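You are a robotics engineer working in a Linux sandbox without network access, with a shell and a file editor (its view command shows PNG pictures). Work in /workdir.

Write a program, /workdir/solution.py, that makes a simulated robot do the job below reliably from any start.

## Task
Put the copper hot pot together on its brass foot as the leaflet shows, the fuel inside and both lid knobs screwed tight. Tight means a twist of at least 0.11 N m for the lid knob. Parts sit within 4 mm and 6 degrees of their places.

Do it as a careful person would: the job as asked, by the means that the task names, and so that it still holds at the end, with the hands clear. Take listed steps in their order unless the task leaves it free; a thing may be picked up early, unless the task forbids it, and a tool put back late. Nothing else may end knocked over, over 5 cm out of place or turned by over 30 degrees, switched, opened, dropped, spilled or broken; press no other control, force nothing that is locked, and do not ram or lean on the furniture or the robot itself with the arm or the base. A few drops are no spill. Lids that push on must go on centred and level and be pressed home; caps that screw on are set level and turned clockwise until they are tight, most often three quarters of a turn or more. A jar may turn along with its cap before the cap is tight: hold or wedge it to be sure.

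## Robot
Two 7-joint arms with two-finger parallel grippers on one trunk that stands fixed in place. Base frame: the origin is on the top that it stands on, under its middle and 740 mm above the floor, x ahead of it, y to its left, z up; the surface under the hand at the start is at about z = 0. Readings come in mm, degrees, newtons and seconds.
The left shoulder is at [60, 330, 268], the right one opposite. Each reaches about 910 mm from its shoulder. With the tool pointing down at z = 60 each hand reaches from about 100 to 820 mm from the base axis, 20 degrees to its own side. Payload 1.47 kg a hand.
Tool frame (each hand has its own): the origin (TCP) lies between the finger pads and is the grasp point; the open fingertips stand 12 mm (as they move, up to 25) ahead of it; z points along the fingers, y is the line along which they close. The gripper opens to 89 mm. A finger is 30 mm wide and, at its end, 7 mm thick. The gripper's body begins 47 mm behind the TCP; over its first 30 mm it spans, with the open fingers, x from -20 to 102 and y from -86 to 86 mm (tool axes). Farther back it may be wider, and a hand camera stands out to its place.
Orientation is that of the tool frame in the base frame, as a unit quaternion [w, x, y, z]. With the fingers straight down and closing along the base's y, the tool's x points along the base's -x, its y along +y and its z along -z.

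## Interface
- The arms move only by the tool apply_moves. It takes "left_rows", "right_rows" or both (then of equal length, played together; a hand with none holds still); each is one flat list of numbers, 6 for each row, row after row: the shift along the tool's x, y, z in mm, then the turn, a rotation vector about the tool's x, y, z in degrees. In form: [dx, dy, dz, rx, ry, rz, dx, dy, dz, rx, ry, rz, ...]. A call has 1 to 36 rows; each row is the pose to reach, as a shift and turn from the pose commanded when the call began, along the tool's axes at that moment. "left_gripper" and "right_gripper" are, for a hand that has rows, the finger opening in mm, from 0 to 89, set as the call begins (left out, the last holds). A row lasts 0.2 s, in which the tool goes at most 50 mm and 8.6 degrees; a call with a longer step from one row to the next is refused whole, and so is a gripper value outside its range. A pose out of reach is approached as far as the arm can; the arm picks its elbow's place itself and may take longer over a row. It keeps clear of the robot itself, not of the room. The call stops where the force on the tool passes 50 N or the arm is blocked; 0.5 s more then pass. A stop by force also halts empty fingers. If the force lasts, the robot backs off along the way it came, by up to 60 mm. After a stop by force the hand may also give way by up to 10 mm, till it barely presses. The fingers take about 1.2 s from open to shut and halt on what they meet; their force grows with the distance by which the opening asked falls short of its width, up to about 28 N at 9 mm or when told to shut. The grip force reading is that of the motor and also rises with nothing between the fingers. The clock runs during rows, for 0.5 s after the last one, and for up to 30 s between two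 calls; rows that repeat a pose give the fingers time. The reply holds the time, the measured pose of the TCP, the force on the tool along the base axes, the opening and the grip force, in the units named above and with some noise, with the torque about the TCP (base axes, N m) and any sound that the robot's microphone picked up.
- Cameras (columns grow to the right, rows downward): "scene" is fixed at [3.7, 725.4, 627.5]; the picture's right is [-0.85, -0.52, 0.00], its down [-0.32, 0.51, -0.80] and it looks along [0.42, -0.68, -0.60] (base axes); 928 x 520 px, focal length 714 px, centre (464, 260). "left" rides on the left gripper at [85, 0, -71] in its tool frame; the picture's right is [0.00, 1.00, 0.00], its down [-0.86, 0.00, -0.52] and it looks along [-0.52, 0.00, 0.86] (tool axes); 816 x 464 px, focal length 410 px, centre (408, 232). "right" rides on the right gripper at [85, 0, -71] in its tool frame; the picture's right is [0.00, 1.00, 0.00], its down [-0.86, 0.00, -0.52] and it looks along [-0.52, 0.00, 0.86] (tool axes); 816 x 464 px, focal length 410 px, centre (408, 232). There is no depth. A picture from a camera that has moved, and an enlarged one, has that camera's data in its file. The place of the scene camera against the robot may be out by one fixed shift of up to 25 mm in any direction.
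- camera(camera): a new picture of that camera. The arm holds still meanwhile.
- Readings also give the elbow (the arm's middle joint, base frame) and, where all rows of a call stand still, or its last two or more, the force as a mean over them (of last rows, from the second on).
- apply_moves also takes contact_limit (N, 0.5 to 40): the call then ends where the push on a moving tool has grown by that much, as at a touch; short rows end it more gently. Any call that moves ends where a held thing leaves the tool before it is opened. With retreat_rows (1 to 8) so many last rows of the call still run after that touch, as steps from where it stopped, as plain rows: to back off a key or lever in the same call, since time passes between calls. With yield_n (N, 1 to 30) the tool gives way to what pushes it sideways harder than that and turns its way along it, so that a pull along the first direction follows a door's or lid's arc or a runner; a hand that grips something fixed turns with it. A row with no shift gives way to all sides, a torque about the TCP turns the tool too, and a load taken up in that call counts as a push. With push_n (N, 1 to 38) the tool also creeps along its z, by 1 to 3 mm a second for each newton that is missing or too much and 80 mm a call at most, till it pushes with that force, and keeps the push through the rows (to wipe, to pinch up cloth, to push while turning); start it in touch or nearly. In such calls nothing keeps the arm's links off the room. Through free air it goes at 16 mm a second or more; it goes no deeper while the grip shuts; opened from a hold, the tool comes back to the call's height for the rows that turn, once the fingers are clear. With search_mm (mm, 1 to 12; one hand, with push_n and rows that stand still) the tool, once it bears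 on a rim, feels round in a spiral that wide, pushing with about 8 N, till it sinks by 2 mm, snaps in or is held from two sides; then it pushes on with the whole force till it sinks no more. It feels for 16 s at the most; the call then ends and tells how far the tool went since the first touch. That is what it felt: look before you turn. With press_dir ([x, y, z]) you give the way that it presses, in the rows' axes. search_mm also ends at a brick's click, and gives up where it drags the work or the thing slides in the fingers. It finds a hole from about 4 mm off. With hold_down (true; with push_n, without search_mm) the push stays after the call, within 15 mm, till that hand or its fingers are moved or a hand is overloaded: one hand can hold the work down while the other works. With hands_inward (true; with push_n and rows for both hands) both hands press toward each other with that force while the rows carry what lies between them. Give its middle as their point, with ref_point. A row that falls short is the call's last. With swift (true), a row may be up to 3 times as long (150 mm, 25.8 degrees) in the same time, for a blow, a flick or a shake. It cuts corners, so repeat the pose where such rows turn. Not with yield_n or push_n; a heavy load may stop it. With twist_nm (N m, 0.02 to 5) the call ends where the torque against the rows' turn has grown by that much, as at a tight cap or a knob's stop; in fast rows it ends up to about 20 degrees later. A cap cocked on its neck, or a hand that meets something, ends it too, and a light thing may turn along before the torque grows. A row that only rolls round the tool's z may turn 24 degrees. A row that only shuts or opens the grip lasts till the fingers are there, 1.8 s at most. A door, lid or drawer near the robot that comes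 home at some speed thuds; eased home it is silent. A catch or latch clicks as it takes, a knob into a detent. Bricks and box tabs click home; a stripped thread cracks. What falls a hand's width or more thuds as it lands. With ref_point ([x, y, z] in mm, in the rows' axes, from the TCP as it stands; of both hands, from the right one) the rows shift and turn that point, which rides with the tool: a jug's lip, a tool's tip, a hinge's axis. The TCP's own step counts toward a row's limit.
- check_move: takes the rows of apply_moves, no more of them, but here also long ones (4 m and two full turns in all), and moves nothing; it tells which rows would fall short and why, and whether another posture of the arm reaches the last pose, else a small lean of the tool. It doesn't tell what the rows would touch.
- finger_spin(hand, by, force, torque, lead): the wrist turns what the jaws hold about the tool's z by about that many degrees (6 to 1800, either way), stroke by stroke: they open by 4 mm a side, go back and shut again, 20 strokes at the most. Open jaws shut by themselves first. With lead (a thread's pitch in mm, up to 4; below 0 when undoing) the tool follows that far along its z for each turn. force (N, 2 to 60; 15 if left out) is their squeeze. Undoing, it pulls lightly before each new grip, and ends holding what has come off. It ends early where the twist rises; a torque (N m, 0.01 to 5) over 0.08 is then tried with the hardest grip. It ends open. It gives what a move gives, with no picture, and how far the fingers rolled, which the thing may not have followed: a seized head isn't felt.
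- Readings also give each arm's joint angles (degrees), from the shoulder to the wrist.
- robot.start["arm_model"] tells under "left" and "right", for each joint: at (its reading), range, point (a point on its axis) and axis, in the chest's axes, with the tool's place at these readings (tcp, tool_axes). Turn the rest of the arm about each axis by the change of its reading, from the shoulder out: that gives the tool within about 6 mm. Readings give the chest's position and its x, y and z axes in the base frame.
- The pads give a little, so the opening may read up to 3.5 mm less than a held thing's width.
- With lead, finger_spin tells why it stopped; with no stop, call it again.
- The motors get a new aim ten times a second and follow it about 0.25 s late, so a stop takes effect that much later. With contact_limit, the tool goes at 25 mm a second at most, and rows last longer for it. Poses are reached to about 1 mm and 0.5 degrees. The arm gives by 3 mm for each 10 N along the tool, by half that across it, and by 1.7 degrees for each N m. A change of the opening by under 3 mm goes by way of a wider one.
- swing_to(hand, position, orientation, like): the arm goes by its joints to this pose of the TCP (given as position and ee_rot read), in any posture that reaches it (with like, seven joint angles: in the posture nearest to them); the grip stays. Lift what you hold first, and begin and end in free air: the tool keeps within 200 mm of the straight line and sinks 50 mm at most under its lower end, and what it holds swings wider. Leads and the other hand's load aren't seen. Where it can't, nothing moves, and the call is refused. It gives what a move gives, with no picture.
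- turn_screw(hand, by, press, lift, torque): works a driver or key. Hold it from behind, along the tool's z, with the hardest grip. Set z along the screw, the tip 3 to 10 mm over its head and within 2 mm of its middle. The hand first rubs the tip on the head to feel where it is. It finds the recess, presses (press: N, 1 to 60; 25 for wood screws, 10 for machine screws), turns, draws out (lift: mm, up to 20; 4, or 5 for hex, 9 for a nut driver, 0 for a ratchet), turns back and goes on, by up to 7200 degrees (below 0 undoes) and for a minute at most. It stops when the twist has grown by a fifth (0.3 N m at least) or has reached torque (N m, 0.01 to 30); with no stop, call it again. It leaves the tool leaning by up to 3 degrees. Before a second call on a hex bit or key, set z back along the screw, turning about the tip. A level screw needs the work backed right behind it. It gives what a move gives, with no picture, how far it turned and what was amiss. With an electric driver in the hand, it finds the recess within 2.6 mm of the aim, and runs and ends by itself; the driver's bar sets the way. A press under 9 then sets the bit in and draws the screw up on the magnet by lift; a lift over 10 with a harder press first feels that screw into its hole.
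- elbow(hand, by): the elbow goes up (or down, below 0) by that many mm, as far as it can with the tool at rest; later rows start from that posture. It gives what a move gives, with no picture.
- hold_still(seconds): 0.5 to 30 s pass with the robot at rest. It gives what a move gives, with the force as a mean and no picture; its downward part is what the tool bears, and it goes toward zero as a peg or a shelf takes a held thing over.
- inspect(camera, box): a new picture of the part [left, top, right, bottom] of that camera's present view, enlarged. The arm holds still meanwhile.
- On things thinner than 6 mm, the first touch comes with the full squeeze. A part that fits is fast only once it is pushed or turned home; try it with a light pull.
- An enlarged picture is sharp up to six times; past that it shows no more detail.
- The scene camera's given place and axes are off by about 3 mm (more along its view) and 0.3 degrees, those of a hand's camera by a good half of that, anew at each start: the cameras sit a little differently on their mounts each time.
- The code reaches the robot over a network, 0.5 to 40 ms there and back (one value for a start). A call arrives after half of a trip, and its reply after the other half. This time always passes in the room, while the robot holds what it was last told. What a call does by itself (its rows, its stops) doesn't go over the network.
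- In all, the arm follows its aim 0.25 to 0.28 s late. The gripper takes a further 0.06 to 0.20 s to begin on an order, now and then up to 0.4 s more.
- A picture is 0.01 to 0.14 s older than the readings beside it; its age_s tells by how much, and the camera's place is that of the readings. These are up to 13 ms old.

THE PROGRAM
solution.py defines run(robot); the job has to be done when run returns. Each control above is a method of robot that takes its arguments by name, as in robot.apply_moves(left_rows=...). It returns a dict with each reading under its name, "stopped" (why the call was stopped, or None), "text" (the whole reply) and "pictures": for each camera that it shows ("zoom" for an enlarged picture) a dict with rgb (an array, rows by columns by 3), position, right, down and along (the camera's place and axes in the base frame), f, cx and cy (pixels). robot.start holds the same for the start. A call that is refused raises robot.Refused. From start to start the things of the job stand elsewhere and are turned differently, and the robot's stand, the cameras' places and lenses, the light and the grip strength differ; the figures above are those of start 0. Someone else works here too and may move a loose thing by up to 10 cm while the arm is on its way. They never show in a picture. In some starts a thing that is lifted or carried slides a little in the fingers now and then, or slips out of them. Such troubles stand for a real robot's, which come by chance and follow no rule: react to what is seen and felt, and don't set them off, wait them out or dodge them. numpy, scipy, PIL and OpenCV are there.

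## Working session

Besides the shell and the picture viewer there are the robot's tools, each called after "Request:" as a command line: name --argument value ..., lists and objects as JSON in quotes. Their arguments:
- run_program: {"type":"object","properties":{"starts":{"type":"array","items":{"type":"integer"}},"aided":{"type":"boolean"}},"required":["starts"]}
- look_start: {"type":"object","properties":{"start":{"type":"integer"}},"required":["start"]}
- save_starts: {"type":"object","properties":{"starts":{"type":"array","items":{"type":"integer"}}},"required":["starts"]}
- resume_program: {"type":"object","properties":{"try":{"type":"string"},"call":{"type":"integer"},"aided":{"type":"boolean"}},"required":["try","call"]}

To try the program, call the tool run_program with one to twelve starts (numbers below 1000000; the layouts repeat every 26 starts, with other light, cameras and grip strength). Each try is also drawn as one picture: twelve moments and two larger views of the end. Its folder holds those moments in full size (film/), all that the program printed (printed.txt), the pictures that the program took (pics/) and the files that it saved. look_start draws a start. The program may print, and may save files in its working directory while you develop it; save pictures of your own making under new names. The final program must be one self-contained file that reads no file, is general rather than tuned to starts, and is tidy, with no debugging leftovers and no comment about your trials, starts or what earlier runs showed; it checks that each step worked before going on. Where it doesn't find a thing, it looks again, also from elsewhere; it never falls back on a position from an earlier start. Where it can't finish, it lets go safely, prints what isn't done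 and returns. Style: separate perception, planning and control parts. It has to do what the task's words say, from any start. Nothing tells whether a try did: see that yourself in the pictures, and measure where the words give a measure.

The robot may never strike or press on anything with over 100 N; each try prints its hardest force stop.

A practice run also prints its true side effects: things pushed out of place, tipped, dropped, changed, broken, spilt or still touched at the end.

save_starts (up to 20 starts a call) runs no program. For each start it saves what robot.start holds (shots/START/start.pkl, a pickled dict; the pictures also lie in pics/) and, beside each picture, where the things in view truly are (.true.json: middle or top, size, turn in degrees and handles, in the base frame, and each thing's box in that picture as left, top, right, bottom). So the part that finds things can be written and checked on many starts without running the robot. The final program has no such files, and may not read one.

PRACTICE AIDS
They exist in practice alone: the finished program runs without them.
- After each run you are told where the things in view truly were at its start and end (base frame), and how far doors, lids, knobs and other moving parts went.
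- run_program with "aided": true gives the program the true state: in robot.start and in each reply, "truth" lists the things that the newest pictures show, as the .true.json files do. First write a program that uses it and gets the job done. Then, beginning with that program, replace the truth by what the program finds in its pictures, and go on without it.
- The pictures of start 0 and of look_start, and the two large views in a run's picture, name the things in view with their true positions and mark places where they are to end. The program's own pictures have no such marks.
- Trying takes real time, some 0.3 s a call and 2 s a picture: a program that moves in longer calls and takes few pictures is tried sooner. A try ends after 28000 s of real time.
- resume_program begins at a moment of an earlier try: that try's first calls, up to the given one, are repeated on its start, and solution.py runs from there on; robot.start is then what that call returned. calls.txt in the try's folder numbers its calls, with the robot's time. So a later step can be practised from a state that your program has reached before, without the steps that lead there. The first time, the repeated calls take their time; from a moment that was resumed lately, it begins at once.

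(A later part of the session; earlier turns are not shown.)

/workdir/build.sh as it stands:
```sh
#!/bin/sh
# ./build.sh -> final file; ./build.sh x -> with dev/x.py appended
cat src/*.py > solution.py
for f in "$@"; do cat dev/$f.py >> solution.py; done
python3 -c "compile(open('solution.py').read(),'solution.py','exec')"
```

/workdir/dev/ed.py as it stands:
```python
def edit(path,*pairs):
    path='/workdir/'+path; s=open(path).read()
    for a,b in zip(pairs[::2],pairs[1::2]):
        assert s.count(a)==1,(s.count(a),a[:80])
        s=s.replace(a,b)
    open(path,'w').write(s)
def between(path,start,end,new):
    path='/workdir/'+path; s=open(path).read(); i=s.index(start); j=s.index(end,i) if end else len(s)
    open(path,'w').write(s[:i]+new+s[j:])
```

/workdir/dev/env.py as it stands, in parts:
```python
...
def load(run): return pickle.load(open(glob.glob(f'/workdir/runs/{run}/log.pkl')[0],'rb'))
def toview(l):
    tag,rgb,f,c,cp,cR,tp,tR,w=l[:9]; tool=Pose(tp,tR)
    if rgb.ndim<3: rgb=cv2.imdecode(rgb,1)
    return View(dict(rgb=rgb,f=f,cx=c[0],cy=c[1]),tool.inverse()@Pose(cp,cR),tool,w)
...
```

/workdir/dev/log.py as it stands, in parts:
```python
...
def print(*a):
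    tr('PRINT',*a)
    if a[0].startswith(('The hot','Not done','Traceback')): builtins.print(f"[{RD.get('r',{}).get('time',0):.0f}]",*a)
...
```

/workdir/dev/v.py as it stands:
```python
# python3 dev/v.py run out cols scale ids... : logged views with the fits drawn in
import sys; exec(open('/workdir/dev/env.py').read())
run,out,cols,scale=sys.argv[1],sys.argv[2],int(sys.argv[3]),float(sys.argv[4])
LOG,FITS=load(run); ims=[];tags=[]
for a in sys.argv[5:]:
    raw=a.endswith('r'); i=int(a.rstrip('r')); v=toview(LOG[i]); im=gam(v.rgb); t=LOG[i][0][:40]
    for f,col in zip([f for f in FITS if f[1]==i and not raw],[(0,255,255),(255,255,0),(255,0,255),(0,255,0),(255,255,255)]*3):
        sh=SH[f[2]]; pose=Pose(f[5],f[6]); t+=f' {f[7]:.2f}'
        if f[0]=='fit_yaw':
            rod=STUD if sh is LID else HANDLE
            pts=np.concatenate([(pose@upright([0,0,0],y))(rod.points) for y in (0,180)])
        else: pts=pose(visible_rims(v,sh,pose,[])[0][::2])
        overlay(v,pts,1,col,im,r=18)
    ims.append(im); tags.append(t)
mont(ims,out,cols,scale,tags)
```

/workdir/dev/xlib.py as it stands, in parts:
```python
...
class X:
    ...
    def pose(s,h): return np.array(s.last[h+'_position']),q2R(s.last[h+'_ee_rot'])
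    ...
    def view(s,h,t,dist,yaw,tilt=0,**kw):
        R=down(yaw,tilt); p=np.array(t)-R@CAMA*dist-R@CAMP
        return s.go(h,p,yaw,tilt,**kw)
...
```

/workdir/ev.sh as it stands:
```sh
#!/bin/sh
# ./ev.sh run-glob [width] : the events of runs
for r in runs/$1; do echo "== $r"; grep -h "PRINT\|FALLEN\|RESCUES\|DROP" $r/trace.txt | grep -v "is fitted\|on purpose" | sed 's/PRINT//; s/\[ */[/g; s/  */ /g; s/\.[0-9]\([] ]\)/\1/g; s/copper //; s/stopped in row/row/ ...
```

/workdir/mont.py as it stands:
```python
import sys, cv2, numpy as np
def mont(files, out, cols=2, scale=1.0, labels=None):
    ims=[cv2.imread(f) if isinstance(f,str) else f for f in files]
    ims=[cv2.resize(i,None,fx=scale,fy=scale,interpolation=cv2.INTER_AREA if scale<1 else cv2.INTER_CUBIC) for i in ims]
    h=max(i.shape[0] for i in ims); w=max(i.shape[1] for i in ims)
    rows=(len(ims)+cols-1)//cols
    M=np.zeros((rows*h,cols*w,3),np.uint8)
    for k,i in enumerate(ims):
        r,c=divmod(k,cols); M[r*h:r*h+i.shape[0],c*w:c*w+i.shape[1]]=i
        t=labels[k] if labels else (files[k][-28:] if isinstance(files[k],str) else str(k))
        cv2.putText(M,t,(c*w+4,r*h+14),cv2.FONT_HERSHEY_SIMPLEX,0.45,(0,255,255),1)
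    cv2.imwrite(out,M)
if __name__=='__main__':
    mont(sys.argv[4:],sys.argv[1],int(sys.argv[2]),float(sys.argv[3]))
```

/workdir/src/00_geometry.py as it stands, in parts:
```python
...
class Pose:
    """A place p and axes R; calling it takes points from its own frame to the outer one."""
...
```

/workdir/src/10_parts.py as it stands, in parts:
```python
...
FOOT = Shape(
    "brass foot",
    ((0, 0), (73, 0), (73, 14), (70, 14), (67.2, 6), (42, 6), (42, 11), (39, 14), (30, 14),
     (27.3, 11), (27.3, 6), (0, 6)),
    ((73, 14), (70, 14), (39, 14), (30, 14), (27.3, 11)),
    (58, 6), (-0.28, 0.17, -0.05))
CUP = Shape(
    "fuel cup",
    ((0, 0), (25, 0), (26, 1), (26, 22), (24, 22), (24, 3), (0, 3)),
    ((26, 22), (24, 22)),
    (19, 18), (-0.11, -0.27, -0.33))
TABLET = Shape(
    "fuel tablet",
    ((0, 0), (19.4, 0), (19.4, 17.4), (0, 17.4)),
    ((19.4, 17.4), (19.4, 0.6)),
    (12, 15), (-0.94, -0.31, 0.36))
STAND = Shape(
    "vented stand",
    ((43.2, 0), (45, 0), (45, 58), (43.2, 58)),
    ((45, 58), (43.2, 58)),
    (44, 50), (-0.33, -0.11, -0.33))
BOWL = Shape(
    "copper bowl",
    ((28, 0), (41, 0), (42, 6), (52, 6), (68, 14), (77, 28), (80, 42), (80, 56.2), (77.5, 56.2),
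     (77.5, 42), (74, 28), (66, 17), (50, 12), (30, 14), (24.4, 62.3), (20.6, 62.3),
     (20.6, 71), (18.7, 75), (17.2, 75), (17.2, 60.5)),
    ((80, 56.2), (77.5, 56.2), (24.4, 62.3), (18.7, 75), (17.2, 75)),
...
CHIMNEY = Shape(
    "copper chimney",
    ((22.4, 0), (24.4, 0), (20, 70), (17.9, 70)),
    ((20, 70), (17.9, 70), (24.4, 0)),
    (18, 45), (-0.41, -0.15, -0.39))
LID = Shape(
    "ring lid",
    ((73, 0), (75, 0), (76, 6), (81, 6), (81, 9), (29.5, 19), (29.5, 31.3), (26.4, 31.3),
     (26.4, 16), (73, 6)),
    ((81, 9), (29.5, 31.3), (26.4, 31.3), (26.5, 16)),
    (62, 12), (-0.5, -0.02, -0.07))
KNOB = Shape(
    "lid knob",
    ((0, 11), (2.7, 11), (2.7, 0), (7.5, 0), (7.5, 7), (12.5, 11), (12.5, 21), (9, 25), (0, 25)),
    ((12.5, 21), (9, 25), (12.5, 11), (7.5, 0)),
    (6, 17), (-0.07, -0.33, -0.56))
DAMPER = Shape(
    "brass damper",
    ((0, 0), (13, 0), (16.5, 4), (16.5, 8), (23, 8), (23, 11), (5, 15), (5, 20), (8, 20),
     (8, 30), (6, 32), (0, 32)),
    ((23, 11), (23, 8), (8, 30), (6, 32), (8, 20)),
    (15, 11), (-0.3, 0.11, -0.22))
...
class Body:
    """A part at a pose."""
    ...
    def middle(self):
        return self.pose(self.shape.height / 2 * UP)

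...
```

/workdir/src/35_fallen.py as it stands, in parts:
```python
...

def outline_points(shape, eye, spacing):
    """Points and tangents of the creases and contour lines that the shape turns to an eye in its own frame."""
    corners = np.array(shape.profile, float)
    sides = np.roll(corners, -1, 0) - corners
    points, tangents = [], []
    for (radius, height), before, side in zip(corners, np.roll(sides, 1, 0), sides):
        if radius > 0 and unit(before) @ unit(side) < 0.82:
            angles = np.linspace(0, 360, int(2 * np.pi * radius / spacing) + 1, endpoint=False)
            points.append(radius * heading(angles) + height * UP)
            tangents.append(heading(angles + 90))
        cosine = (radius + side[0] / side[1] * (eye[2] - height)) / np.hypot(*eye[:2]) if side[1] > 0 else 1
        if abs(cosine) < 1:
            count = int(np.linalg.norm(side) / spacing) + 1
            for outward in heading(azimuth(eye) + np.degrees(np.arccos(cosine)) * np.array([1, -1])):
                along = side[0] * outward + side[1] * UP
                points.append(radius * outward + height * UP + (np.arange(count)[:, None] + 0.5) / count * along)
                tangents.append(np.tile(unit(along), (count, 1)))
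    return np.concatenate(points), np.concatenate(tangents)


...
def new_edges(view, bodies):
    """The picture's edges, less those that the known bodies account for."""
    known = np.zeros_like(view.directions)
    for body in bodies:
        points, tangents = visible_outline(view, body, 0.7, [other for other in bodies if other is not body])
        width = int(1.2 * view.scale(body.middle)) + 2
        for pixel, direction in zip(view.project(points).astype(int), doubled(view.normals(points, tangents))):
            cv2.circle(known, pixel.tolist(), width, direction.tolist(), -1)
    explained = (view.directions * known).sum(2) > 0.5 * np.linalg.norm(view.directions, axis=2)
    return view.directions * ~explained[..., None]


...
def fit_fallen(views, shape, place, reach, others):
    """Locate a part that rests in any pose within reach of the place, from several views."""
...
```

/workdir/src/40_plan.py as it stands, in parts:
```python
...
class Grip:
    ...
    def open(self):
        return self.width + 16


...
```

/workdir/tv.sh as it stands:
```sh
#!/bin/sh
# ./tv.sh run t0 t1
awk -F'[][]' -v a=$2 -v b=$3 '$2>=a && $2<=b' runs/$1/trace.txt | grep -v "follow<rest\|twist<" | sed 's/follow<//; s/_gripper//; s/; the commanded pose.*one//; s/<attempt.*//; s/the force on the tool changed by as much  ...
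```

Request:
run_program --starts '[106,107,114,119,124,104,108,113,117,121]'

```text
start 106: the program ran to its end; ended at 694 s after 560 calls; force stops 0; side effects: none; picture: runs/020_start106/film.png
truly, at the start (base frame, mm): brass foot middle [222.0, 370.0, 7.0], turned -99.0 degrees; fuel cup middle [406.0, 488.0, 11.0], turned 89.0 degrees; fuel tablet middle [395.0, 355.0, 9.0], turned -126.0 degrees; vented stand middle [403.0, 587.0, 29.0], turned 81.0 degrees; copper bowl middle [221.0, 584.0, 38.0], turned -155.0 degrees; copper chimney middle [422.0, 273.0, 35.0], turned 111.0 degrees; ring lid middle [180.0, 165.0, 16.0], turned 90.0 degrees; brass damper middle [307.0, 122.0, 16.0], turned -167.0 degrees; lid knob middle [370.0, 24.0, 13.0], turned 65.0 degrees; lid knob middle [310.0, 214.0, 13.0], turned 13.0 degrees; slotted divider middle [296.0, -86.0, 37.0], turned 0.0 degrees; slotted divider middle [296.0, -121.0, 37.0], turned 0.0 degrees; slotted divider middle [296.0, -156.0, 37.0], turned 0.0 degrees; copper pot leaflet middle [576.0, 363.0, 133.0], turned -91.0 degrees; slotted divider middle [296.0, -191.0, 37.0], turned 0.0 degrees
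truly, at the end (base frame, mm): brass foot middle [222.0, 370.0, 7.0], turned -99.0 degrees; vented stand middle [221.0, 370.0, 35.0], turned 63.0 degrees; copper bowl middle [220.0, 369.0, 94.0], turned 105.0 degrees; copper chimney middle [221.0, 369.0, 153.0], turned 141.0 degrees; ring lid middle [222.0, 371.0, 122.0], turned 105.0 degrees; brass damper middle [222.0, 369.0, 196.0], turned -114.0 degrees; lid knob middle [239.0, 308.0, 128.0], turned 122.0 degrees; lid knob middle [205.0, 434.0, 128.0], turned -127.0 degrees; bitter melon ring middle [252.0, 808.0, 13.0], turned 124.0 degrees; bitter melon ring middle [179.0, 808.0, 13.0], turned 107.0 degrees; bitter melon ring middle [325.0, 808.0, 13.0], turned 141.0 degrees; bitter melon ring middle [106.0, 808.0, 13.0], turned 90.0 degrees; food tray middle [216.0, 845.0, 6.0], turned -90.0 degrees; square pot middle [296.0, -375.0, 32.0], turned -90.0 degrees; pierced corn round middle [252.0, 882.0, 17.0], turned 124.0 degrees; pierced corn round middle [179.0, 882.0, 17.0], turned 107.0 degrees
[691] The hot pot is together.

start 107: the program ran to its end; ended at 528 s after 378 calls; force stops 0; side effects: none; picture: runs/020_start107/film.png
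truly, at the start (base frame, mm): brass foot middle [221.0, 383.0, 7.0], turned -93.0 degrees; fuel cup middle [379.0, 562.0, 11.0], turned 75.0 degrees; fuel tablet middle [253.0, 548.0, 9.0], turned -2.0 degrees; vented stand middle [408.0, 670.0, 29.0], turned 82.0 degrees; copper bowl middle [101.0, 591.0, 38.0], turned 121.0 degrees; copper chimney middle [340.0, 235.0, 35.0], turned -26.0 degrees; ring lid middle [201.0, 90.0, 16.0], turned -180.0 degrees; brass damper middle [441.0, 216.0, 16.0], turned -79.0 degrees; lid knob middle [376.0, 435.0, 13.0], turned -94.0 degrees; lid knob middle [358.0, 115.0, 13.0], turned -82.0 degrees; slotted divider middle [296.0, -36.0, 37.0], turned 0.0 degrees; slotted divider middle [296.0, -72.0, 37.0], turned 0.0 degrees; slotted divider middle [296.0, -106.0, 37.0], turned 0.0 degrees; slotted divider middle [296.0, -142.0, 37.0], turned 0.0 degrees; divider rack middle [296.0, -89.0, 14.0], turned -90.0 degrees; bitter melon ring middle [107.0, 858.0, 13.0], turned 90.0 degrees
truly, at the end (base frame, mm): brass foot middle [221.0, 383.0, 7.0], turned -93.0 degrees; fuel cup middle [222.0, 383.0, 17.0], turned 104.0 degrees; vented stand middle [220.0, 383.0, 35.0], turned -159.0 degrees; copper bowl middle [221.0, 383.0, 94.0], turned 105.0 degrees; copper chimney middle [221.0, 382.0, 153.0], turned 3.0 degrees; ring lid middle [222.0, 382.0, 122.0], turned -75.0 degrees; brass damper middle [441.0, 216.0, 16.0], turned -79.0 degrees; lid knob middle [376.0, 435.0, 13.0], turned -94.0 degrees; lid knob middle [358.0, 115.0, 13.0], turned -82.0 degrees; bitter melon ring middle [253.0, 858.0, 13.0], turned 124.0 degrees; bitter melon ring middle [179.0, 858.0, 13.0], turned 107.0 degrees; bitter melon ring middle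 [325.0, 858.0, 13.0], turned 141.0 degrees; bitter melon ring middle [107.0, 858.0, 13.0], turned 90.0 degrees; food tray middle [216.0, 895.0, 6.0], turned -90.0 degrees; square pot middle [296.0, -325.0, 32.0], turned -90.0 degrees; pierced corn round middle [253.0, 932.0, 17.0], turned 124.0 degrees
[516] Not done: ring lid, lid knob, lid knob, brass damper; the ring lid is not to be found.

start 114: the program ran to its end; ended at 661 s after 545 calls; force stops 0; side effects: none; picture: runs/020_start114/film.png
truly, at the start (base frame, mm): brass foot middle [140.0, -4.0, 7.0], turned -96.0 degrees; fuel cup middle [447.0, 176.0, 11.0], turned 82.0 degrees; fuel tablet middle [439.0, 89.0, 9.0], turned -61.0 degrees; vented stand middle [451.0, 323.0, 29.0], turned -10.0 degrees; copper bowl middle [262.0, 218.0, 38.0], turned 47.0 degrees; copper chimney middle [416.0, 6.0, 35.0], turned -141.0 degrees; ring lid middle [238.0, -210.0, 16.0], turned 82.0 degrees; brass damper middle [516.0, -292.0, 16.0], turned 61.0 degrees; lid knob middle [391.0, -233.0, 13.0], turned -152.0 degrees; lid knob middle [453.0, -111.0, 13.0], turned -170.0 degrees; copper pot leaflet middle [630.0, 70.0, 133.0], turned -90.0 degrees; slotted divider middle [346.0, -386.0, 37.0], turned 0.0 degrees; slotted divider middle [346.0, -421.0, 37.0], turned 0.0 degrees; slotted divider middle [346.0, -456.0, 37.0], turned 0.0 degrees; divider rack middle [346.0, -439.0, 14.0], turned -90.0 degrees; slotted divider middle [346.0, -491.0, 37.0], turned 0.0 degrees
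truly, at the end (base frame, mm): brass foot middle [140.0, -4.0, 7.0], turned -96.0 degrees; copper bowl middle [138.0, -4.0, 94.0], turned -64.0 degrees; copper chimney middle [138.0, -4.0, 153.0], turned -172.0 degrees; ring lid middle [139.0, -4.0, 122.0], turned 120.0 degrees; brass damper middle [138.0, -2.0, 196.0], turned 136.0 degrees; lid knob middle [172.0, -60.0, 128.0], turned 175.0 degrees; lid knob middle [106.0, 52.0, 128.0], turned 85.0 degrees; pierced corn round middle [302.0, 582.0, 17.0], turned 124.0 degrees; food tray middle [266.0, 545.0, 6.0], turned -90.0 degrees; square pot middle [346.0, -675.0, 32.0], turned -90.0 degrees; slotted divider middle [346.0, -491.0, 37.0], turned 0.0 degrees; bitter melon ring middle [302.0, 508.0, 13.0], turned 124.0 degrees; pierced corn round middle [375.0, 582.0, 17.0], turned 141.0 degrees; slotted divider middle [346.0, -456.0, 37.0], turned 0.0 degrees; bitter melon ring middle [375.0, 508.0, 13.0], turned 141.0 degrees; slotted divider middle [346.0, -421.0, 37.0], turned 0.0 degrees
[656] The hot pot is together.

start 119: the program ran to its end; ended at 607 s after 470 calls; force stops 0; side effects: none; picture: runs/020_start119/film.png
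truly, at the start (base frame, mm): brass foot middle [251.0, 67.0, 7.0], turned 124.0 degrees; fuel cup middle [406.0, 131.0, 11.0], turned 56.0 degrees; fuel tablet middle [388.0, 50.0, 9.0], turned 1.0 degrees; vented stand middle [486.0, 328.0, 29.0], turned -89.0 degrees; copper bowl middle [336.0, 275.0, 38.0], turned -3.0 degrees; copper chimney middle [469.0, 12.0, 35.0], turned 84.0 degrees; ring lid middle [302.0, -168.0, 16.0], turned 37.0 degrees; brass damper middle [456.0, -141.0, 16.0], turned 92.0 degrees; lid knob middle [527.0, -211.0, 13.0], turned 8.0 degrees; lid knob middle [503.0, -260.0, 13.0], turned -151.0 degrees; copper pot leaflet middle [633.0, 40.0, 133.0], turned -88.0 degrees; slotted divider middle [346.0, -386.0, 37.0], turned 0.0 degrees; slotted divider middle [346.0, -421.0, 37.0], turned 0.0 degrees; bitter melon ring middle [375.0, 508.0, 13.0], turned 141.0 degrees; slotted divider middle [346.0, -456.0, 37.0], turned 0.0 degrees; divider rack middle [346.0, -439.0, 14.0], turned -90.0 degrees
truly, at the end (base frame, mm): brass foot middle [251.0, 67.0, 7.0], turned 124.0 degrees; fuel cup middle [252.0, 66.0, 17.0], turned 26.0 degrees; fuel tablet middle [252.0, 65.0, 19.0], turned -13.0 degrees; vented stand middle [250.0, 67.0, 35.0], turned -153.0 degrees; copper bowl middle [250.0, 68.0, 94.0], turned -35.0 degrees; copper chimney middle [250.0, 69.0, 153.0], turned 65.0 degrees; ring lid middle [251.0, 67.0, 122.0], turned 150.0 degrees; brass damper middle [250.0, 69.0, 196.0], turned 137.0 degrees; lid knob middle [307.0, 34.0, 128.0], turned 23.0 degrees; lid knob middle [194.0, 99.0, 128.0], turned 150.0 degrees; pierced corn round middle [229.0, 582.0, 17.0], turned 107.0 degrees; pierced corn round middle [156.0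, 582.0, 17.0], turned 90.0 degrees; pierced corn round middle [302.0, 582.0, 17.0], turned 124.0 degrees; pierced lotus slice middle [208.0, 695.0, 12.0], turned 141.0 degrees; bitter melon ring middle [229.0, 508.0, 13.0], turned 107.0 degrees; fish cake tube middle [131.0, 695.0, 17.0], turned 141.0 degrees
[601] The hot pot is together.

start 124: the program ran to its end; ended at 496 s after 576 calls; force stops 0; side effects: none; picture: runs/020_start124/film.png
truly, at the start (base frame, mm): brass foot middle [248.0, 420.0, 7.0], turned -90.0 degrees; fuel cup middle [432.0, 509.0, 11.0], turned 102.0 degrees; fuel tablet middle [407.0, 434.0, 9.0], turned -10.0 degrees; vented stand middle [357.0, 641.0, 29.0], turned 94.0 degrees; copper bowl middle [51.0, 571.0, 38.0], turned -172.0 degrees; copper chimney middle [427.0, 339.0, 35.0], turned 84.0 degrees; ring lid middle [246.0, 144.0, 16.0], turned -162.0 degrees; brass damper middle [453.0, 126.0, 16.0], turned -100.0 degrees; lid knob middle [263.0, 576.0, 13.0], turned 92.0 degrees; lid knob middle [106.0, 426.0, 13.0], turned 38.0 degrees; slotted divider middle [296.0, -36.0, 37.0], turned 0.0 degrees; slotted divider middle [296.0, -72.0, 37.0], turned 0.0 degrees; slotted divider middle [296.0, -106.0, 37.0], turned 0.0 degrees; divider rack middle [296.0, -89.0, 14.0], turned -90.0 degrees; slotted divider middle [296.0, -142.0, 37.0], turned 0.0 degrees; bitter melon ring middle [107.0, 858.0, 13.0], turned 90.0 degrees
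truly, at the end (base frame, mm): brass foot middle [248.0, 420.0, 7.0], turned -90.0 degrees; fuel cup middle [248.0, 421.0, 17.0], turned 12.0 degrees; vented stand middle [248.0, 420.0, 35.0], turned 107.0 degrees; copper bowl middle [247.0, 420.0, 94.0], turned 121.0 degrees; copper chimney middle [246.0, 421.0, 153.0], turned 116.0 degrees; ring lid middle [247.0, 421.0, 122.0], turned -58.0 degrees; brass damper middle [453.0, 126.0, 16.0], turned -100.0 degrees; lid knob middle [213.0, 476.0, 128.0], turned -70.0 degrees; lid knob middle [106.0, 426.0, 13.0], turned 38.0 degrees; square pot middle [296.0, -325.0, 32.0], turned -90.0 degrees
[492] Not done: lid knob, brass damper; 9 attempts have failed.

start 104: the program ran to its end; ended at 524 s after 430 calls; force stops 0; side effects: none; picture: runs/020_start104/film.png
truly, at the start (base frame, mm): brass foot middle [190.0, 57.0, 7.0], turned -102.0 degrees; fuel cup middle [440.0, 10.0, 11.0], turned -129.0 degrees; fuel tablet middle [453.0, 141.0, 9.0], turned 174.0 degrees; vented stand middle [452.0, 334.0, 29.0], turned 91.0 degrees; copper bowl middle [288.0, 282.0, 38.0], turned -179.0 degrees; copper chimney middle [347.0, 127.0, 35.0], turned 37.0 degrees; ring lid middle [278.0, -136.0, 16.0], turned -88.0 degrees; brass damper middle [413.0, -218.0, 16.0], turned -106.0 degrees; lid knob middle [399.0, -69.0, 13.0], turned 67.0 degrees; lid knob middle [352.0, 51.0, 13.0], turned -157.0 degrees; bitter melon ring middle [375.0, 508.0, 13.0], turned 141.0 degrees; copper pot leaflet middle [632.0, 48.0, 133.0], turned -89.0 degrees; bitter melon ring middle [302.0, 508.0, 13.0], turned 124.0 degrees; slotted divider middle [346.0, -386.0, 37.0], turned 0.0 degrees; food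 tray middle [266.0, 545.0, 6.0], turned -90.0 degrees; pierced corn round middle [375.0, 582.0, 17.0], turned 141.0 degrees
truly, at the end (base frame, mm): brass foot middle [190.0, 57.0, 7.0], turned -102.0 degrees; copper bowl middle [191.0, 55.0, 94.0], turned -168.0 degrees; copper chimney middle [191.0, 55.0, 153.0], turned 5.0 degrees; ring lid middle [191.0, 56.0, 122.0], turned -167.0 degrees; brass damper middle [191.0, 55.0, 196.0], turned -106.0 degrees; lid knob middle [254.0, 70.0, 128.0], turned -163.0 degrees; lid knob middle [127.0, 42.0, 128.0], turned 63.0 degrees; pierced corn round middle [302.0, 582.0, 17.0], turned 124.0 degrees; bitter melon ring middle [229.0, 508.0, 13.0], turned 107.0 degrees; food tray middle [266.0, 545.0, 6.0], turned -90.0 degrees; slotted divider middle [346.0, -491.0, 37.0], turned 0.0 degrees; square pot middle [346.0, -675.0, 32.0], turned -90.0 degrees; bitter melon ring middle [302.0, 508.0, 13.0], turned 124.0 degrees; pierced corn round middle [375.0, 582.0, 17.0], turned 141.0 degrees; slotted divider middle [346.0, -456.0, 37.0], turned 0.0 degrees; bitter melon ring middle [375.0, 508.0, 13.0], turned 141.0 degrees
[519] The hot pot is together.

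start 108: the program ran to its end; ended at 573 s after 458 calls; force stops 0; side effects: none; picture: runs/020_start108/film.png
truly, at the start (base frame, mm): brass foot middle [222.0, 51.0, 7.0], turned 161.0 degrees; fuel cup middle [387.0, 238.0, 11.0], turned 6.0 degrees; fuel tablet middle [488.0, -118.0, 9.0], turned 90.0 degrees; vented stand middle [461.0, 337.0, 29.0], turned 89.0 degrees; copper bowl middle [226.0, 259.0, 38.0], turned 14.0 degrees; copper chimney middle [385.0, 103.0, 35.0], turned -5.0 degrees; ring lid middle [327.0, -240.0, 16.0], turned -59.0 degrees; brass damper middle [370.0, -13.0, 16.0], turned -4.0 degrees; lid knob middle [551.0, -204.0, 13.0], turned -3.0 degrees; lid knob middle [435.0, 34.0, 13.0], turned -34.0 degrees; slotted divider middle [346.0, -386.0, 37.0], turned 0.0 degrees; slotted divider middle [346.0, -421.0, 37.0], turned 0.0 degrees; copper pot leaflet middle [629.0, 84.0, 133.0], turned -88.0 degrees; slotted divider middle [346.0, -456.0, 37.0], turned 0.0 degrees; divider rack middle [346.0, -439.0, 14.0], turned -90.0 degrees; slotted divider middle [346.0, -491.0, 37.0], turned 0.0 degrees
truly, at the end (base frame, mm): brass foot middle [222.0, 51.0, 7.0], turned 161.0 degrees; fuel cup middle [223.0, 52.0, 17.0], turned -37.0 degrees; fuel tablet middle [221.0, 51.0, 19.0], turned 74.0 degrees; vented stand middle [223.0, 50.0, 35.0], turned 29.0 degrees; copper bowl middle [223.0, 51.0, 94.0], turned -33.0 degrees; copper chimney middle [223.0, 51.0, 153.0], turned 7.0 degrees; ring lid middle [221.0, 52.0, 122.0], turned -30.0 degrees; brass damper middle [223.0, 51.0, 196.0], turned 11.0 degrees; lid knob middle [165.0, 84.0, 128.0], turned -94.0 degrees; lid knob middle [278.0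, 19.0, 128.0], turned -138.0 degrees; pierced corn round middle [229.0, 582.0, 17.0], turned 107.0 degrees; pierced corn round middle [156.0, 582.0, 17.0], turned 90.0 degrees; pierced corn round middle [302.0, 582.0, 17.0], turned 124.0 degrees; pierced lotus slice middle [208.0, 695.0, 12.0], turned 141.0 degrees; bitter melon ring middle [229.0, 508.0, 13.0], turned 107.0 degrees; slotted divider middle [346.0, -491.0, 37.0], turned 0.0 degrees
[568] The hot pot is together.

start 113: the program ran to its end; ended at 530 s after 442 calls; force stops 0; side effects: none; picture: runs/020_start113/film.png
truly, at the start (base frame, mm): brass foot middle [338.0, 256.0, 7.0], turned -92.0 degrees; fuel cup middle [482.0, 309.0, 11.0], turned 99.0 degrees; fuel tablet middle [353.0, 392.0, 9.0], turned -92.0 degrees; vented stand middle [404.0, 503.0, 29.0], turned 106.0 degrees; copper bowl middle [207.0, 546.0, 38.0], turned 160.0 degrees; copper chimney middle [238.0, 125.0, 35.0], turned -173.0 degrees; ring lid middle [330.0, -34.0, 16.0], turned -9.0 degrees; brass damper middle [313.0, 118.0, 16.0], turned 7.0 degrees; lid knob middle [456.0, -35.0, 13.0], turned -118.0 degrees; lid knob middle [390.0, 107.0, 13.0], turned -119.0 degrees; copper pot leaflet middle [634.0, 278.0, 133.0], turned -91.0 degrees; slotted divider middle [346.0, -186.0, 37.0], turned 0.0 degrees; bitter melon ring middle [303.0, 708.0, 13.0], turned 124.0 degrees; bitter melon ring middle [375.0, 708.0, 13.0], turned 141.0 degrees; slotted divider middle [346.0, -222.0, 37.0], turned 0.0 degrees; bitter melon ring middle [229.0, 708.0, 13.0], turned 107.0 degrees
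truly, at the end (base frame, mm): brass foot middle [338.0, 256.0, 7.0], turned -92.0 degrees; fuel cup middle [339.0, 256.0, 17.0], turned 99.0 degrees; vented stand middle [339.0, 257.0, 35.0], turned 59.0 degrees; copper bowl middle [340.0, 258.0, 94.0], turned 74.0 degrees; copper chimney middle [340.0, 258.0, 153.0], turned -143.0 degrees; ring lid middle [339.0, 258.0, 122.0], turned 75.0 degrees; brass damper middle [340.0, 257.0, 196.0], turned 37.0 degrees; lid knob middle [356.0, 321.0, 128.0], turned 79.0 degrees; lid knob middle [323.0, 195.0, 128.0], turned 138.0 degrees; bitter melon ring middle [229.0, 708.0, 13.0], turned 107.0 degrees; bitter melon ring middle [157.0, 708.0, 13.0], turned 90.0 degrees; bitter melon ring middle [303.0, 708.0, 13.0], turned 124.0 degrees; food tray middle [266.0, 745.0, 6.0], turned -90.0 degrees; pierced corn round middle [229.0, 782.0, 17.0], turned 107.0 degrees; pierced corn round middle [157.0, 782.0, 17.0], turned 90.0 degrees; square pot middle [346.0, -475.0, 32.0], turned -90.0 degrees
[527] The hot pot is together.

start 117: the program ran to its end; ended at 602 s after 495 calls; force stops 0; side effects: none; picture: runs/020_start117/film.png
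truly, at the start (base frame, mm): brass foot middle [308.0, 74.0, 7.0], turned 146.0 degrees; fuel cup middle [477.0, 197.0, 11.0], turned 102.0 degrees; fuel tablet middle [468.0, 66.0, 9.0], turned -68.0 degrees; vented stand middle [444.0, 318.0, 29.0], turned 88.0 degrees; copper bowl middle [239.0, 291.0, 38.0], turned 104.0 degrees; copper chimney middle [471.0, -12.0, 35.0], turned -123.0 degrees; ring lid middle [303.0, -127.0, 16.0], turned -90.0 degrees; brass damper middle [342.0, -273.0, 16.0], turned 11.0 degrees; lid knob middle [479.0, -99.0, 13.0], turned -40.0 degrees; lid knob middle [475.0, -245.0, 13.0], turned 74.0 degrees; copper pot leaflet middle [630.0, 70.0, 133.0], turned -90.0 degrees; bitter melon ring middle [375.0, 508.0, 13.0], turned 141.0 degrees; bitter melon ring middle [302.0, 508.0, 13.0], turned 124.0 degrees; slotted divider middle [346.0, -386.0, 37.0], turned 0.0 degrees; bitter melon ring middle [229.0, 508.0, 13.0], turned 107.0 degrees; food tray middle [266.0, 545.0, 6.0], turned -90.0 degrees
truly, at the end (base frame, mm): brass foot middle [309.0, 74.0, 7.0], turned 145.0 degrees; fuel cup middle [309.0, 74.0, 17.0], turned 87.0 degrees; fuel tablet middle [308.0, 74.0, 19.0], turned -85.0 degrees; vented stand middle [309.0, 73.0, 35.0], turned 42.0 degrees; copper bowl middle [309.0, 72.0, 94.0], turned 148.0 degrees; copper chimney middle [310.0, 72.0, 153.0], turned -110.0 degrees; ring lid middle [309.0, 74.0, 122.0], turned -30.0 degrees; brass damper middle [310.0, 72.0, 196.0], turned 55.0 degrees; lid knob middle [252.0, 106.0, 128.0], turned 2.0 degrees; pierced corn round middle [229.0, 582.0, 17.0], turned 107.0 degrees; pierced corn round middle [156.0, 582.0, 17.0], turned 90.0 degrees; pierced corn round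 middle [302.0, 582.0, 17.0], turned 124.0 degrees; pierced lotus slice middle [208.0, 695.0, 12.0], turned 141.0 degrees; bitter melon ring middle [229.0, 508.0, 13.0], turned 107.0 degrees; fish cake tube middle [131.0, 695.0, 17.0], turned 141.0 degrees; food tray middle [266.0, 545.0, 6.0], turned -90.0 degrees
[596] The hot pot is together.

start 121: the program ran to its end; ended at 591 s after 498 calls; force stops 0; side effects: none; picture: runs/020_start121/film.png
truly, at the start (base frame, mm): brass foot middle [287.0, 362.0, 7.0], turned -85.0 degrees; fuel cup middle [365.0, 229.0, 11.0], turned 173.0 degrees; fuel tablet middle [425.0, 501.0, 9.0], turned 173.0 degrees; vented stand middle [316.0, 605.0, 29.0], turned -127.0 degrees; copper bowl middle [138.0, 562.0, 38.0], turned -176.0 degrees; copper chimney middle [475.0, 310.0, 35.0], turned 91.0 degrees; ring lid middle [189.0, 159.0, 16.0], turned 89.0 degrees; brass damper middle [342.0, 104.0, 16.0], turned 13.0 degrees; lid knob middle [324.0, 24.0, 13.0], turned 134.0 degrees; lid knob middle [391.0, 42.0, 13.0], turned 151.0 degrees; slotted divider middle [346.0, -86.0, 37.0], turned 0.0 degrees; slotted divider middle [346.0, -121.0, 37.0], turned 0.0 degrees; slotted divider middle [346.0, -156.0, 37.0], turned 0.0 degrees; divider rack middle [346.0, -139.0, 14.0], turned -90.0 degrees; bitter melon ring middle [156.0, 808.0, 13.0], turned 90.0 degrees; bitter melon ring middle [229.0, 808.0, 13.0], turned 107.0 degrees
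truly, at the end (base frame, mm): brass foot middle [287.0, 362.0, 7.0], turned -85.0 degrees; vented stand middle [287.0, 362.0, 35.0], turned -98.0 degrees; copper bowl middle [286.0, 363.0, 94.0], turned 102.0 degrees; copper chimney middle [286.0, 363.0, 153.0], turned 104.0 degrees; ring lid middle [287.0, 362.0, 122.0], turned 105.0 degrees; brass damper middle [288.0, 363.0, 196.0], turned 45.0 degrees; lid knob middle [304.0, 299.0, 128.0], turned -141.0 degrees; lid knob middle [270.0, 425.0, 128.0], turned 45.0 degrees; bitter melon ring middle [229.0, 808.0, 13.0], turned 107.0 degrees; bitter melon ring middle [156.0, 808.0, 13.0], turned 90.0 degrees; bitter melon ring middle [302.0, 808.0, 13.0], turned 124.0 degrees; bitter melon ring middle [375.0, 808.0, 13.0], turned 141.0 degrees; food tray middle [266.0, 845.0, 6.0], turned -90.0 degrees; pierced corn round middle [229.0, 882.0, 17.0], turned 107.0 degrees; square pot middle [346.0, -375.0, 32.0], turned -90.0 degrees; pierced corn round middle [156.0, 882.0, 17.0], turned 90.0 degrees
[588] The hot pot is together.
```

```bash
cd /workdir && ./ev.sh '020_*' 150 | grep -v "hot pot is" | uniq | head -70
```

```text
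== runs/020_start104
== runs/020_start106
[91] Setback: the fuel tablet does not sit right in the fingers.
[120] FALLEN 0 [19, 20, 21, 22] fuel tablet at [222 370 14. ] reach 109 -> [245 370 37] tilt 3 sup 0.75 cpu 22 truth []
[153] FALLEN 1 [23, 24, 25] fuel tablet at [245 370 37] reach 28 -> [245 370. 37] tilt 2 sup 0.93 cpu 6 truth []
[153] Moving the fuel tablet to a free place; it is tilted by 2 degrees.
[153] RESCUES 266 [('l', '0 w39 lean 14 rest 0.0'), ('l', '0 w39 lean 14 rest 0.0')] cpu 0
[192] Setback: the fuel tablet is no longer under the hand.
[203] The fuel tablet is not where it was.
== runs/020_start107
[213] The ring lid stopped 3 mm over its seat.
[222] Setback: the ring lid has slipped out of the fingers.
[254] FALLEN 0 [40, 41, 42, 43] ring lid at [221 382 93] reach 170 -> [222 380 15] tilt 8 sup 0.17 cpu 20 truth []
[312] FALLEN 1 [50, 51, 52] ring lid at [223 233. 15] reach 64 -> [217 312. 24] tilt 108 sup 0.17 cpu 8 truth []
[336] Setback: no place to look from is in reach.
[373] FALLEN 2 [56, 57, 58, 59] ring lid at [221 382 93] reach 170 -> [223 382. -34] tilt 175 sup 0.34 cpu 21 truth []
[433] FALLEN 3 [66, 67, 68] ring lid at [220. 239. 15] reach 64 -> [173 264 183] tilt 108 sup 0.22 cpu 7 truth []
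[516] FALLEN 4 [81, 82, 83] ring lid at [557. 241. 15] reach 64 -> [511 289 34] tilt 69 sup 0.22 cpu 5 truth []
[516] Not done: ring lid, lid knob, lid knob, brass damper; the ring lid is not to be found.
== runs/020_start108
== runs/020_start113
== runs/020_start114
[178] Setback: row 2 (left hand): the held thing left the tool.
[207] Setback: row 3 (left hand): the held thing left the tool.
== runs/020_start117
== runs/020_start119
== runs/020_start121
[544] Setback: the brass damper is no longer under the hand.
[558] The brass damper is not where it was.
== runs/020_start124
[157] Setback: row 10 (left hand): the held thing left the tool.
[401] Setback: the arm fell short.
[415] Setback: no place to look from is in reach.
[423] Setback: no place to look from is in reach.
[431] Setback: no place to look from is in reach.
[439] Setback: no place to look from is in reach.
[450] Setback: the arm fell short.
[464] Setback: the arm fell short.
[478] Setback: the arm fell short.
[492] Setback: the arm fell short.
[492] Not done: lid knob, brass damper; 9 attempts have failed.
```

```bash
cd /workdir && ./tv.sh 020_start107 203 224 200 | cut -c1-200; ./tv.sh 020_start124 392 416 220 | grep -v check| head; grep "check" runs/020_start124/trace.txt | awk -F'[][]' '$2>390 && $2<416' | cut -c1-110 | uniq -c -f4 | head -8
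```

```text
[ 206.6] mv l 18 {} -> [219.1 383.2 248.9] yaw 45 J7 31 w 59.0 F [-0.1, 0.1, -2.1] Tz 0.0 move<travel<seat J [-12 -68 -3 159 -3 88 31]
[ 207.4] look 36 look_at<seat<fit
[ 207.4] fit_held 36 ring lid guess [219.2 383.2 206.7] -> [218.8 382.7 206.8] yaw 104.9 tilt 0.2 sup 0.93 n 294
[ 207.4] fit_yaw 36 ring lid guess [218.8 382.7 206.8] -> [218.8 382.7 206.8] yaw 104.9 tilt 0.2 sup 0.90 n 21
[ 207.4] fit_standing 36 copper bowl guess [220.3 382.5 55.5] -> [220.4 382.6 55.5] yaw -75.1 tilt 0.0 sup 0.80 n 35
[ 208.5] mv l 1 {} -> [220.1 382.5 249.5] yaw 45 J7 31 w 59.0 F [0.6, 0.1, -2.6] Tz -0.02 move<line<seat J [-12 -68 -3 159 -3 88 31]
[ 213.9] mv l 26 {'contact_limit': 4} -> [221.2 383.5 151.8] yaw 45 J7 31 w 59.0 F [0.0, -0.1, -2.9] Tz -0.01 stopped in row 25 (left hand): TOUCH; the commanded pose now lies on the row's line, as fa
[ 213.9] PRINT The ring lid stopped 3.7 mm over its seat.
[ 216.4] mv l 10 {} -> [220.4 382.6 247.8] yaw 45 J7 31 w 59.0 F [0.1, -0.2, -2.0] Tz -0.01 move<line<seat J [-12 -68 -3 159 -3 88 30]
[ 217.2] look 37 look_at<seat<fit
[ 217.2] fit_held 37 ring lid guess [220. 382.4 205.3] -> [220. 382.3 199.3] yaw 104.9 tilt 0.1 sup 0.93 n 295
[ 217.2] fit_yaw 37 ring lid guess [220. 382.3 199.3] -> [220. 382.3 199.3] yaw 102.4 tilt 0.1 sup 0.86 n 22
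[ 217.2] fit_standing 37 copper bowl guess [220.3 382.5 55.5] -> [220.3 382.8 55.5] yaw -75.1 tilt 0.0 sup 0.82 n 39
[ 218.3] mv l 1 {} -> [220.2 382.8 253.7] yaw 47 J7 33 w 59.0 F [-0.4, 0.1, -3.0] Tz 0.03 move<line<seat J [-13 -67 -2 158 -2 89 32]
[ 222.3] mv l 26 {'contact_limit': 4} -> [221.1 382.3 177.4] yaw 47 J7 33 w 45.8 F [-0.4, -0.9, -0.8] Tz 0.01 stopped in row 18 (left hand): the held thing left the tool lower<seat<fit J [-14 -70 -3 1
[ 222.3] PRINT Setback: the ring lid has slipped out of the fingers.
[ 223.4] mv l 1 {'left': 59.8} -> [221.2 382.2 178. ] yaw 47 J7 32 w 59.8 F [-0.3, 0.4, 0.6] Tz 0.01 set_fingers<free_hands<build J [-14 -70 -3 171 -3 78 32]
[ 392.4] mv l 3 {} -> [212.5 476.9 177.1] yaw 130 J7 78 w 38.8 F [-0.1, 0.5, 0.8] Tz 0.01 move<line<rise J [-54 -56 9 166 8 69 78]
[ 394.6] mv l 4 {'left': 89.0} -> [205.8 486.3 233.7] yaw 130 J7 77 w 88.8 F [1.2, 0.4, -0.5] Tz 0.01 move<travel<go_to_view J [-56 -56 7 157 5 78 76]
[ 395.3] look 49 look_at<go_and_see<knob_is_home
[ 395.3] look 50 knob_is_home<knob_is_home<fit_knob
[ 395.3] fit_standing 50 ring lid guess [247.1 421.1 106.1] -> [247.4 420.8 106.1] yaw 122.0 tilt 0.0 sup 0.84 n 220
[ 395.3] fit_standing 49 lid knob guess [213.2 476.5 117.4] -> [213.1 475.7 114.6] yaw -168.3 tilt 0.2 sup 0.95 n 119
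[ 395.3] KNOB True lid [ -0.9 0.6 106.1] twist 2.1 r 64.7 z 8.6
[ 395.3] PRINT The lid knob is fitted.
[ 397.8] mv l 6 {'left': 89.0} -> [224.1 617.4 329.6] yaw 137 J7 76 w 88.8 F [-0.1, -0.2, 0.1] Tz -0.03 move<travel<park J [-62 -29 1 127 0 81 75]
[ 397.8] plan lid knob [105.8 428.7 0. ] None 110
      2 [ 397.8]   check r row 13: the arm is stretched; short by 45.0 mm and 8.0 degrees; no clear posture reaches t
      1 [ 397.8]   check r row 13: the arm is stretched; short by 46.0 mm and 8.0 degrees; no clear posture reaches t
      1 [ 397.8]   check r row 13: the arm is stretched; short by 46.0 mm and 7.0 degrees; no clear posture reaches t
      1 [ 397.8]   check r row 13: the arm is stretched; short by 55.0 mm and 10.0 degrees; no clear posture reaches 
      1 [ 397.8]   check r row 13: the arm is stretched; short by 56.0 mm and 12.0 degrees; no clear posture reaches 
      2 [ 397.8]   check r row 13: the arm is stretched; short by 45.0 mm and 7.0 degrees; no clear posture reaches t
      1 [ 397.8]   check r row 13: the arm is stretched; short by 45.0 mm and 5.0 degrees; no clear posture reaches t
      1 [ 397.8]   check r row 13: the arm is stretched; short by 51.0 mm and 125.0 degrees; no clear posture reaches
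```

```bash
cd /workdir && python3 dev/v.py 020_start107 v/a.png 3 0.55 37r 38r 39r 40r 41r 42r
```

```text
(no output)
```

View /workdir/v/a.png

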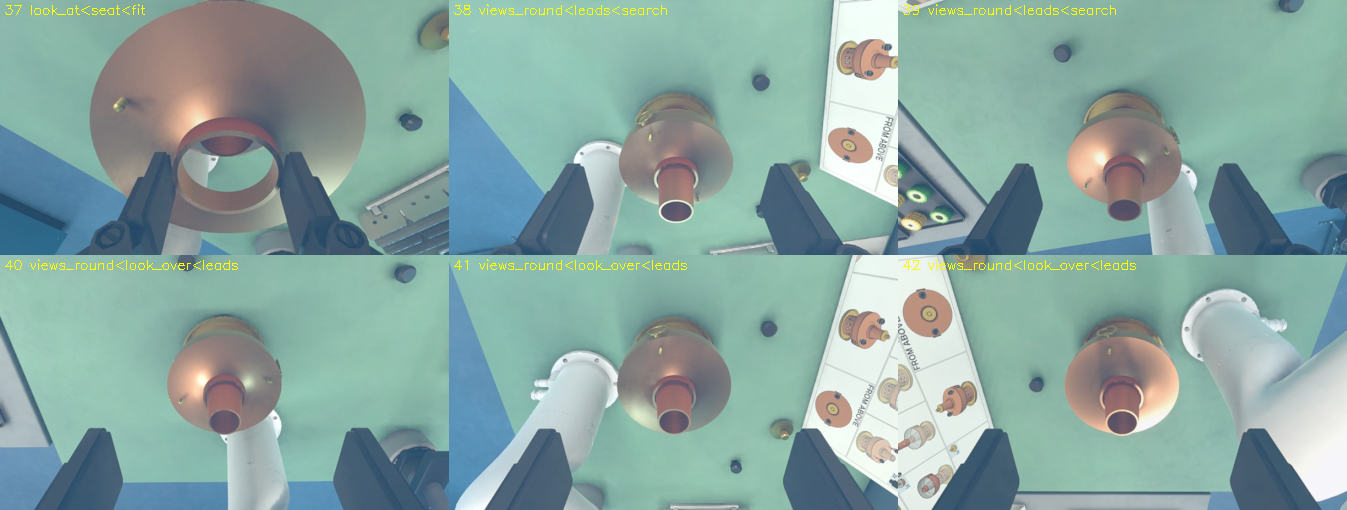

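```bash
cd /workdir && cat dev/f1.py; cat > /tmp/e4.py <<'EOF'
exec(open('/workdir/dev/ed.py').read())
edit('src/35_fallen.py',
'''    """The picture's edges, less those that the known bodies account for."""''','''    """The picture's edges; those that the known bodies account for count less."""''',
'return view.directions * ~explained[..., None]','return view.directions * np.where(explained, KNOWN_EDGE, 1).astype(np.float32)[..., None]',
'''def outline_points''','''KNOWN_EDGE = 0.4            # weight of an edge that may belong to another part


def outline_points''')
EOF
python3 /tmp/e4.py; ./build.sh log
```

```text
exec(open('/workdir/dev/env.py').read())
ims=[]
for run,ids,sh,place in (('015_start0',(44,45),CHIMNEY,(348,-21,20)),('016_start6',(51,53,50),KNOB,(404,160,12))):
    LOG,F=load(run); vs=[toview(LOG[i]) for i in ids]
    t=time.time(); f=fit_fallen(vs,sh,np.array(place,float)+[9,-7,0],40,[]); b=Body(sh,f.pose)
    print(run,b.middle,b.pose.axis,f'tilt {b.pose.tilt:.1f} sup {f.support:.2f} score {f.score:.2f} n {f.middles} t {time.time()-t:.1f}')
    for v in vs[:2]: ims.append(overlay(v,visible_outline(v,b,1.5,[])[0],r=16))
mont(ims,'v/a.png',2,0.7)
```

```bash
cd /workdir && cat > dev/f2.py <<'EOF'
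exec(open('/workdir/dev/env.py').read())
import glob,sys
NAME={s.name:s for s in (FOOT,CUP,TABLET,STAND,BOWL,CHIMNEY,LID,KNOB,DAMPER)}
def case(run,k):
    LOG,F=load(run); ids,name,place,reach,others,truth,p,R,sup=pickle.load(open(f'/workdir/runs/{run}/fallen.pkl','rb'))[k]
    return [toview(LOG[i]) for i in ids],NAME[name],place,reach,[Body(NAME[n],Pose(a,b)) for n,a,b in others],truth,Body(NAME[name],Pose(p,R)),sup
if __name__=='__main__':
  for spec in sys.argv[1:]:
    run,ks=spec.split(':')
    for k in map(int,ks.split(',')):
        vs,sh,place,reach,others,truth,old,sup=case(run,k)
        t=time.time(); f=fit_fallen(vs,sh,place,reach,others); b=Body(sh,f.pose)
        print(run[4:],k,sh.name[-6:],'old',old.middle.round(),f'{old.pose.tilt:.0f} {sup:.2f}','new',b.middle.round(),f'{b.pose.tilt:.0f} {f.support:.2f} t{time.time()-t:.0f}',flush=True)
EOF
for r in 018_start2 018_start4 018_start20; do grep -c FALLEN runs/$r/trace.txt; done
(python3 dev/f2.py 020_start107:0,2 020_start106:0,1 018_start9:0 > /tmp/o1 &  python3 dev/f2.py 018_start2:0,1,2,3,4,5 018_start4:0,1 018_start20:0,1 > /tmp/o2; wait); cat /tmp/o1 /tmp/o2
```

```text
5
3
11
start107 0 ng lid old [223. 381.  16.] 8 0.17 new [225. 383. -29.] 174 0.28 t23
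start107 2 ng lid old [224. 382. -34.] 175 0.34 new [223. 383. -31.] 177 0.33 t22
start106 0 tablet old [245. 370.  38.] 3 0.75 new [245. 370.  38.] 3 0.74 t20
start106 1 tablet old [245. 370.  37.] 2 0.93 new [245. 370.  37.] 2 0.94 t6
start9 0 r bowl old [310. 383.  39.] 3 0.78 new [309. 383.  39.] 3 0.75 t8
start2 0 d knob old [312. 354.  13.] 180 0.92 new [312. 354.  13.] 180 0.93 t15
start2 1 d knob old [381. 285.  13.] 68 0.86 new [381. 285.  13.] 68 0.86 t6
start2 2 d knob old [334. 386.  13.] 179 0.93 new [334. 386.  13.] 179 0.92 t7
start2 3 d knob old [375. 295.  13.] 69 0.87 new [375. 295.  13.] 69 0.87 t6
start2 4 damper old [458. 279.  16.] 125 0.81 new [458. 279.  16.] 125 0.82 t6Traceback (most recent call last):
  File "/workdir/dev/f2.py", line 11, in <module>
    vs,sh,place,reach,others,truth,old,sup=case(run,k)
                                           ~~~~^^^^^^^
  File "/workdir/dev/f2.py", line 5, in case
    LOG,F=load(run); ids,name,place,reach,others,truth,p,R,sup=pickle.load(open(f'/workdir/runs/{run}/fallen.pkl','rb'))[k]
                                                               ~~~~~~~~~~~~~~~~~~~~~~~~~~~~~~~~~~~~~~~~~~~~~~~~~~~~~~~~~^^^
IndexError: list index out of range
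```

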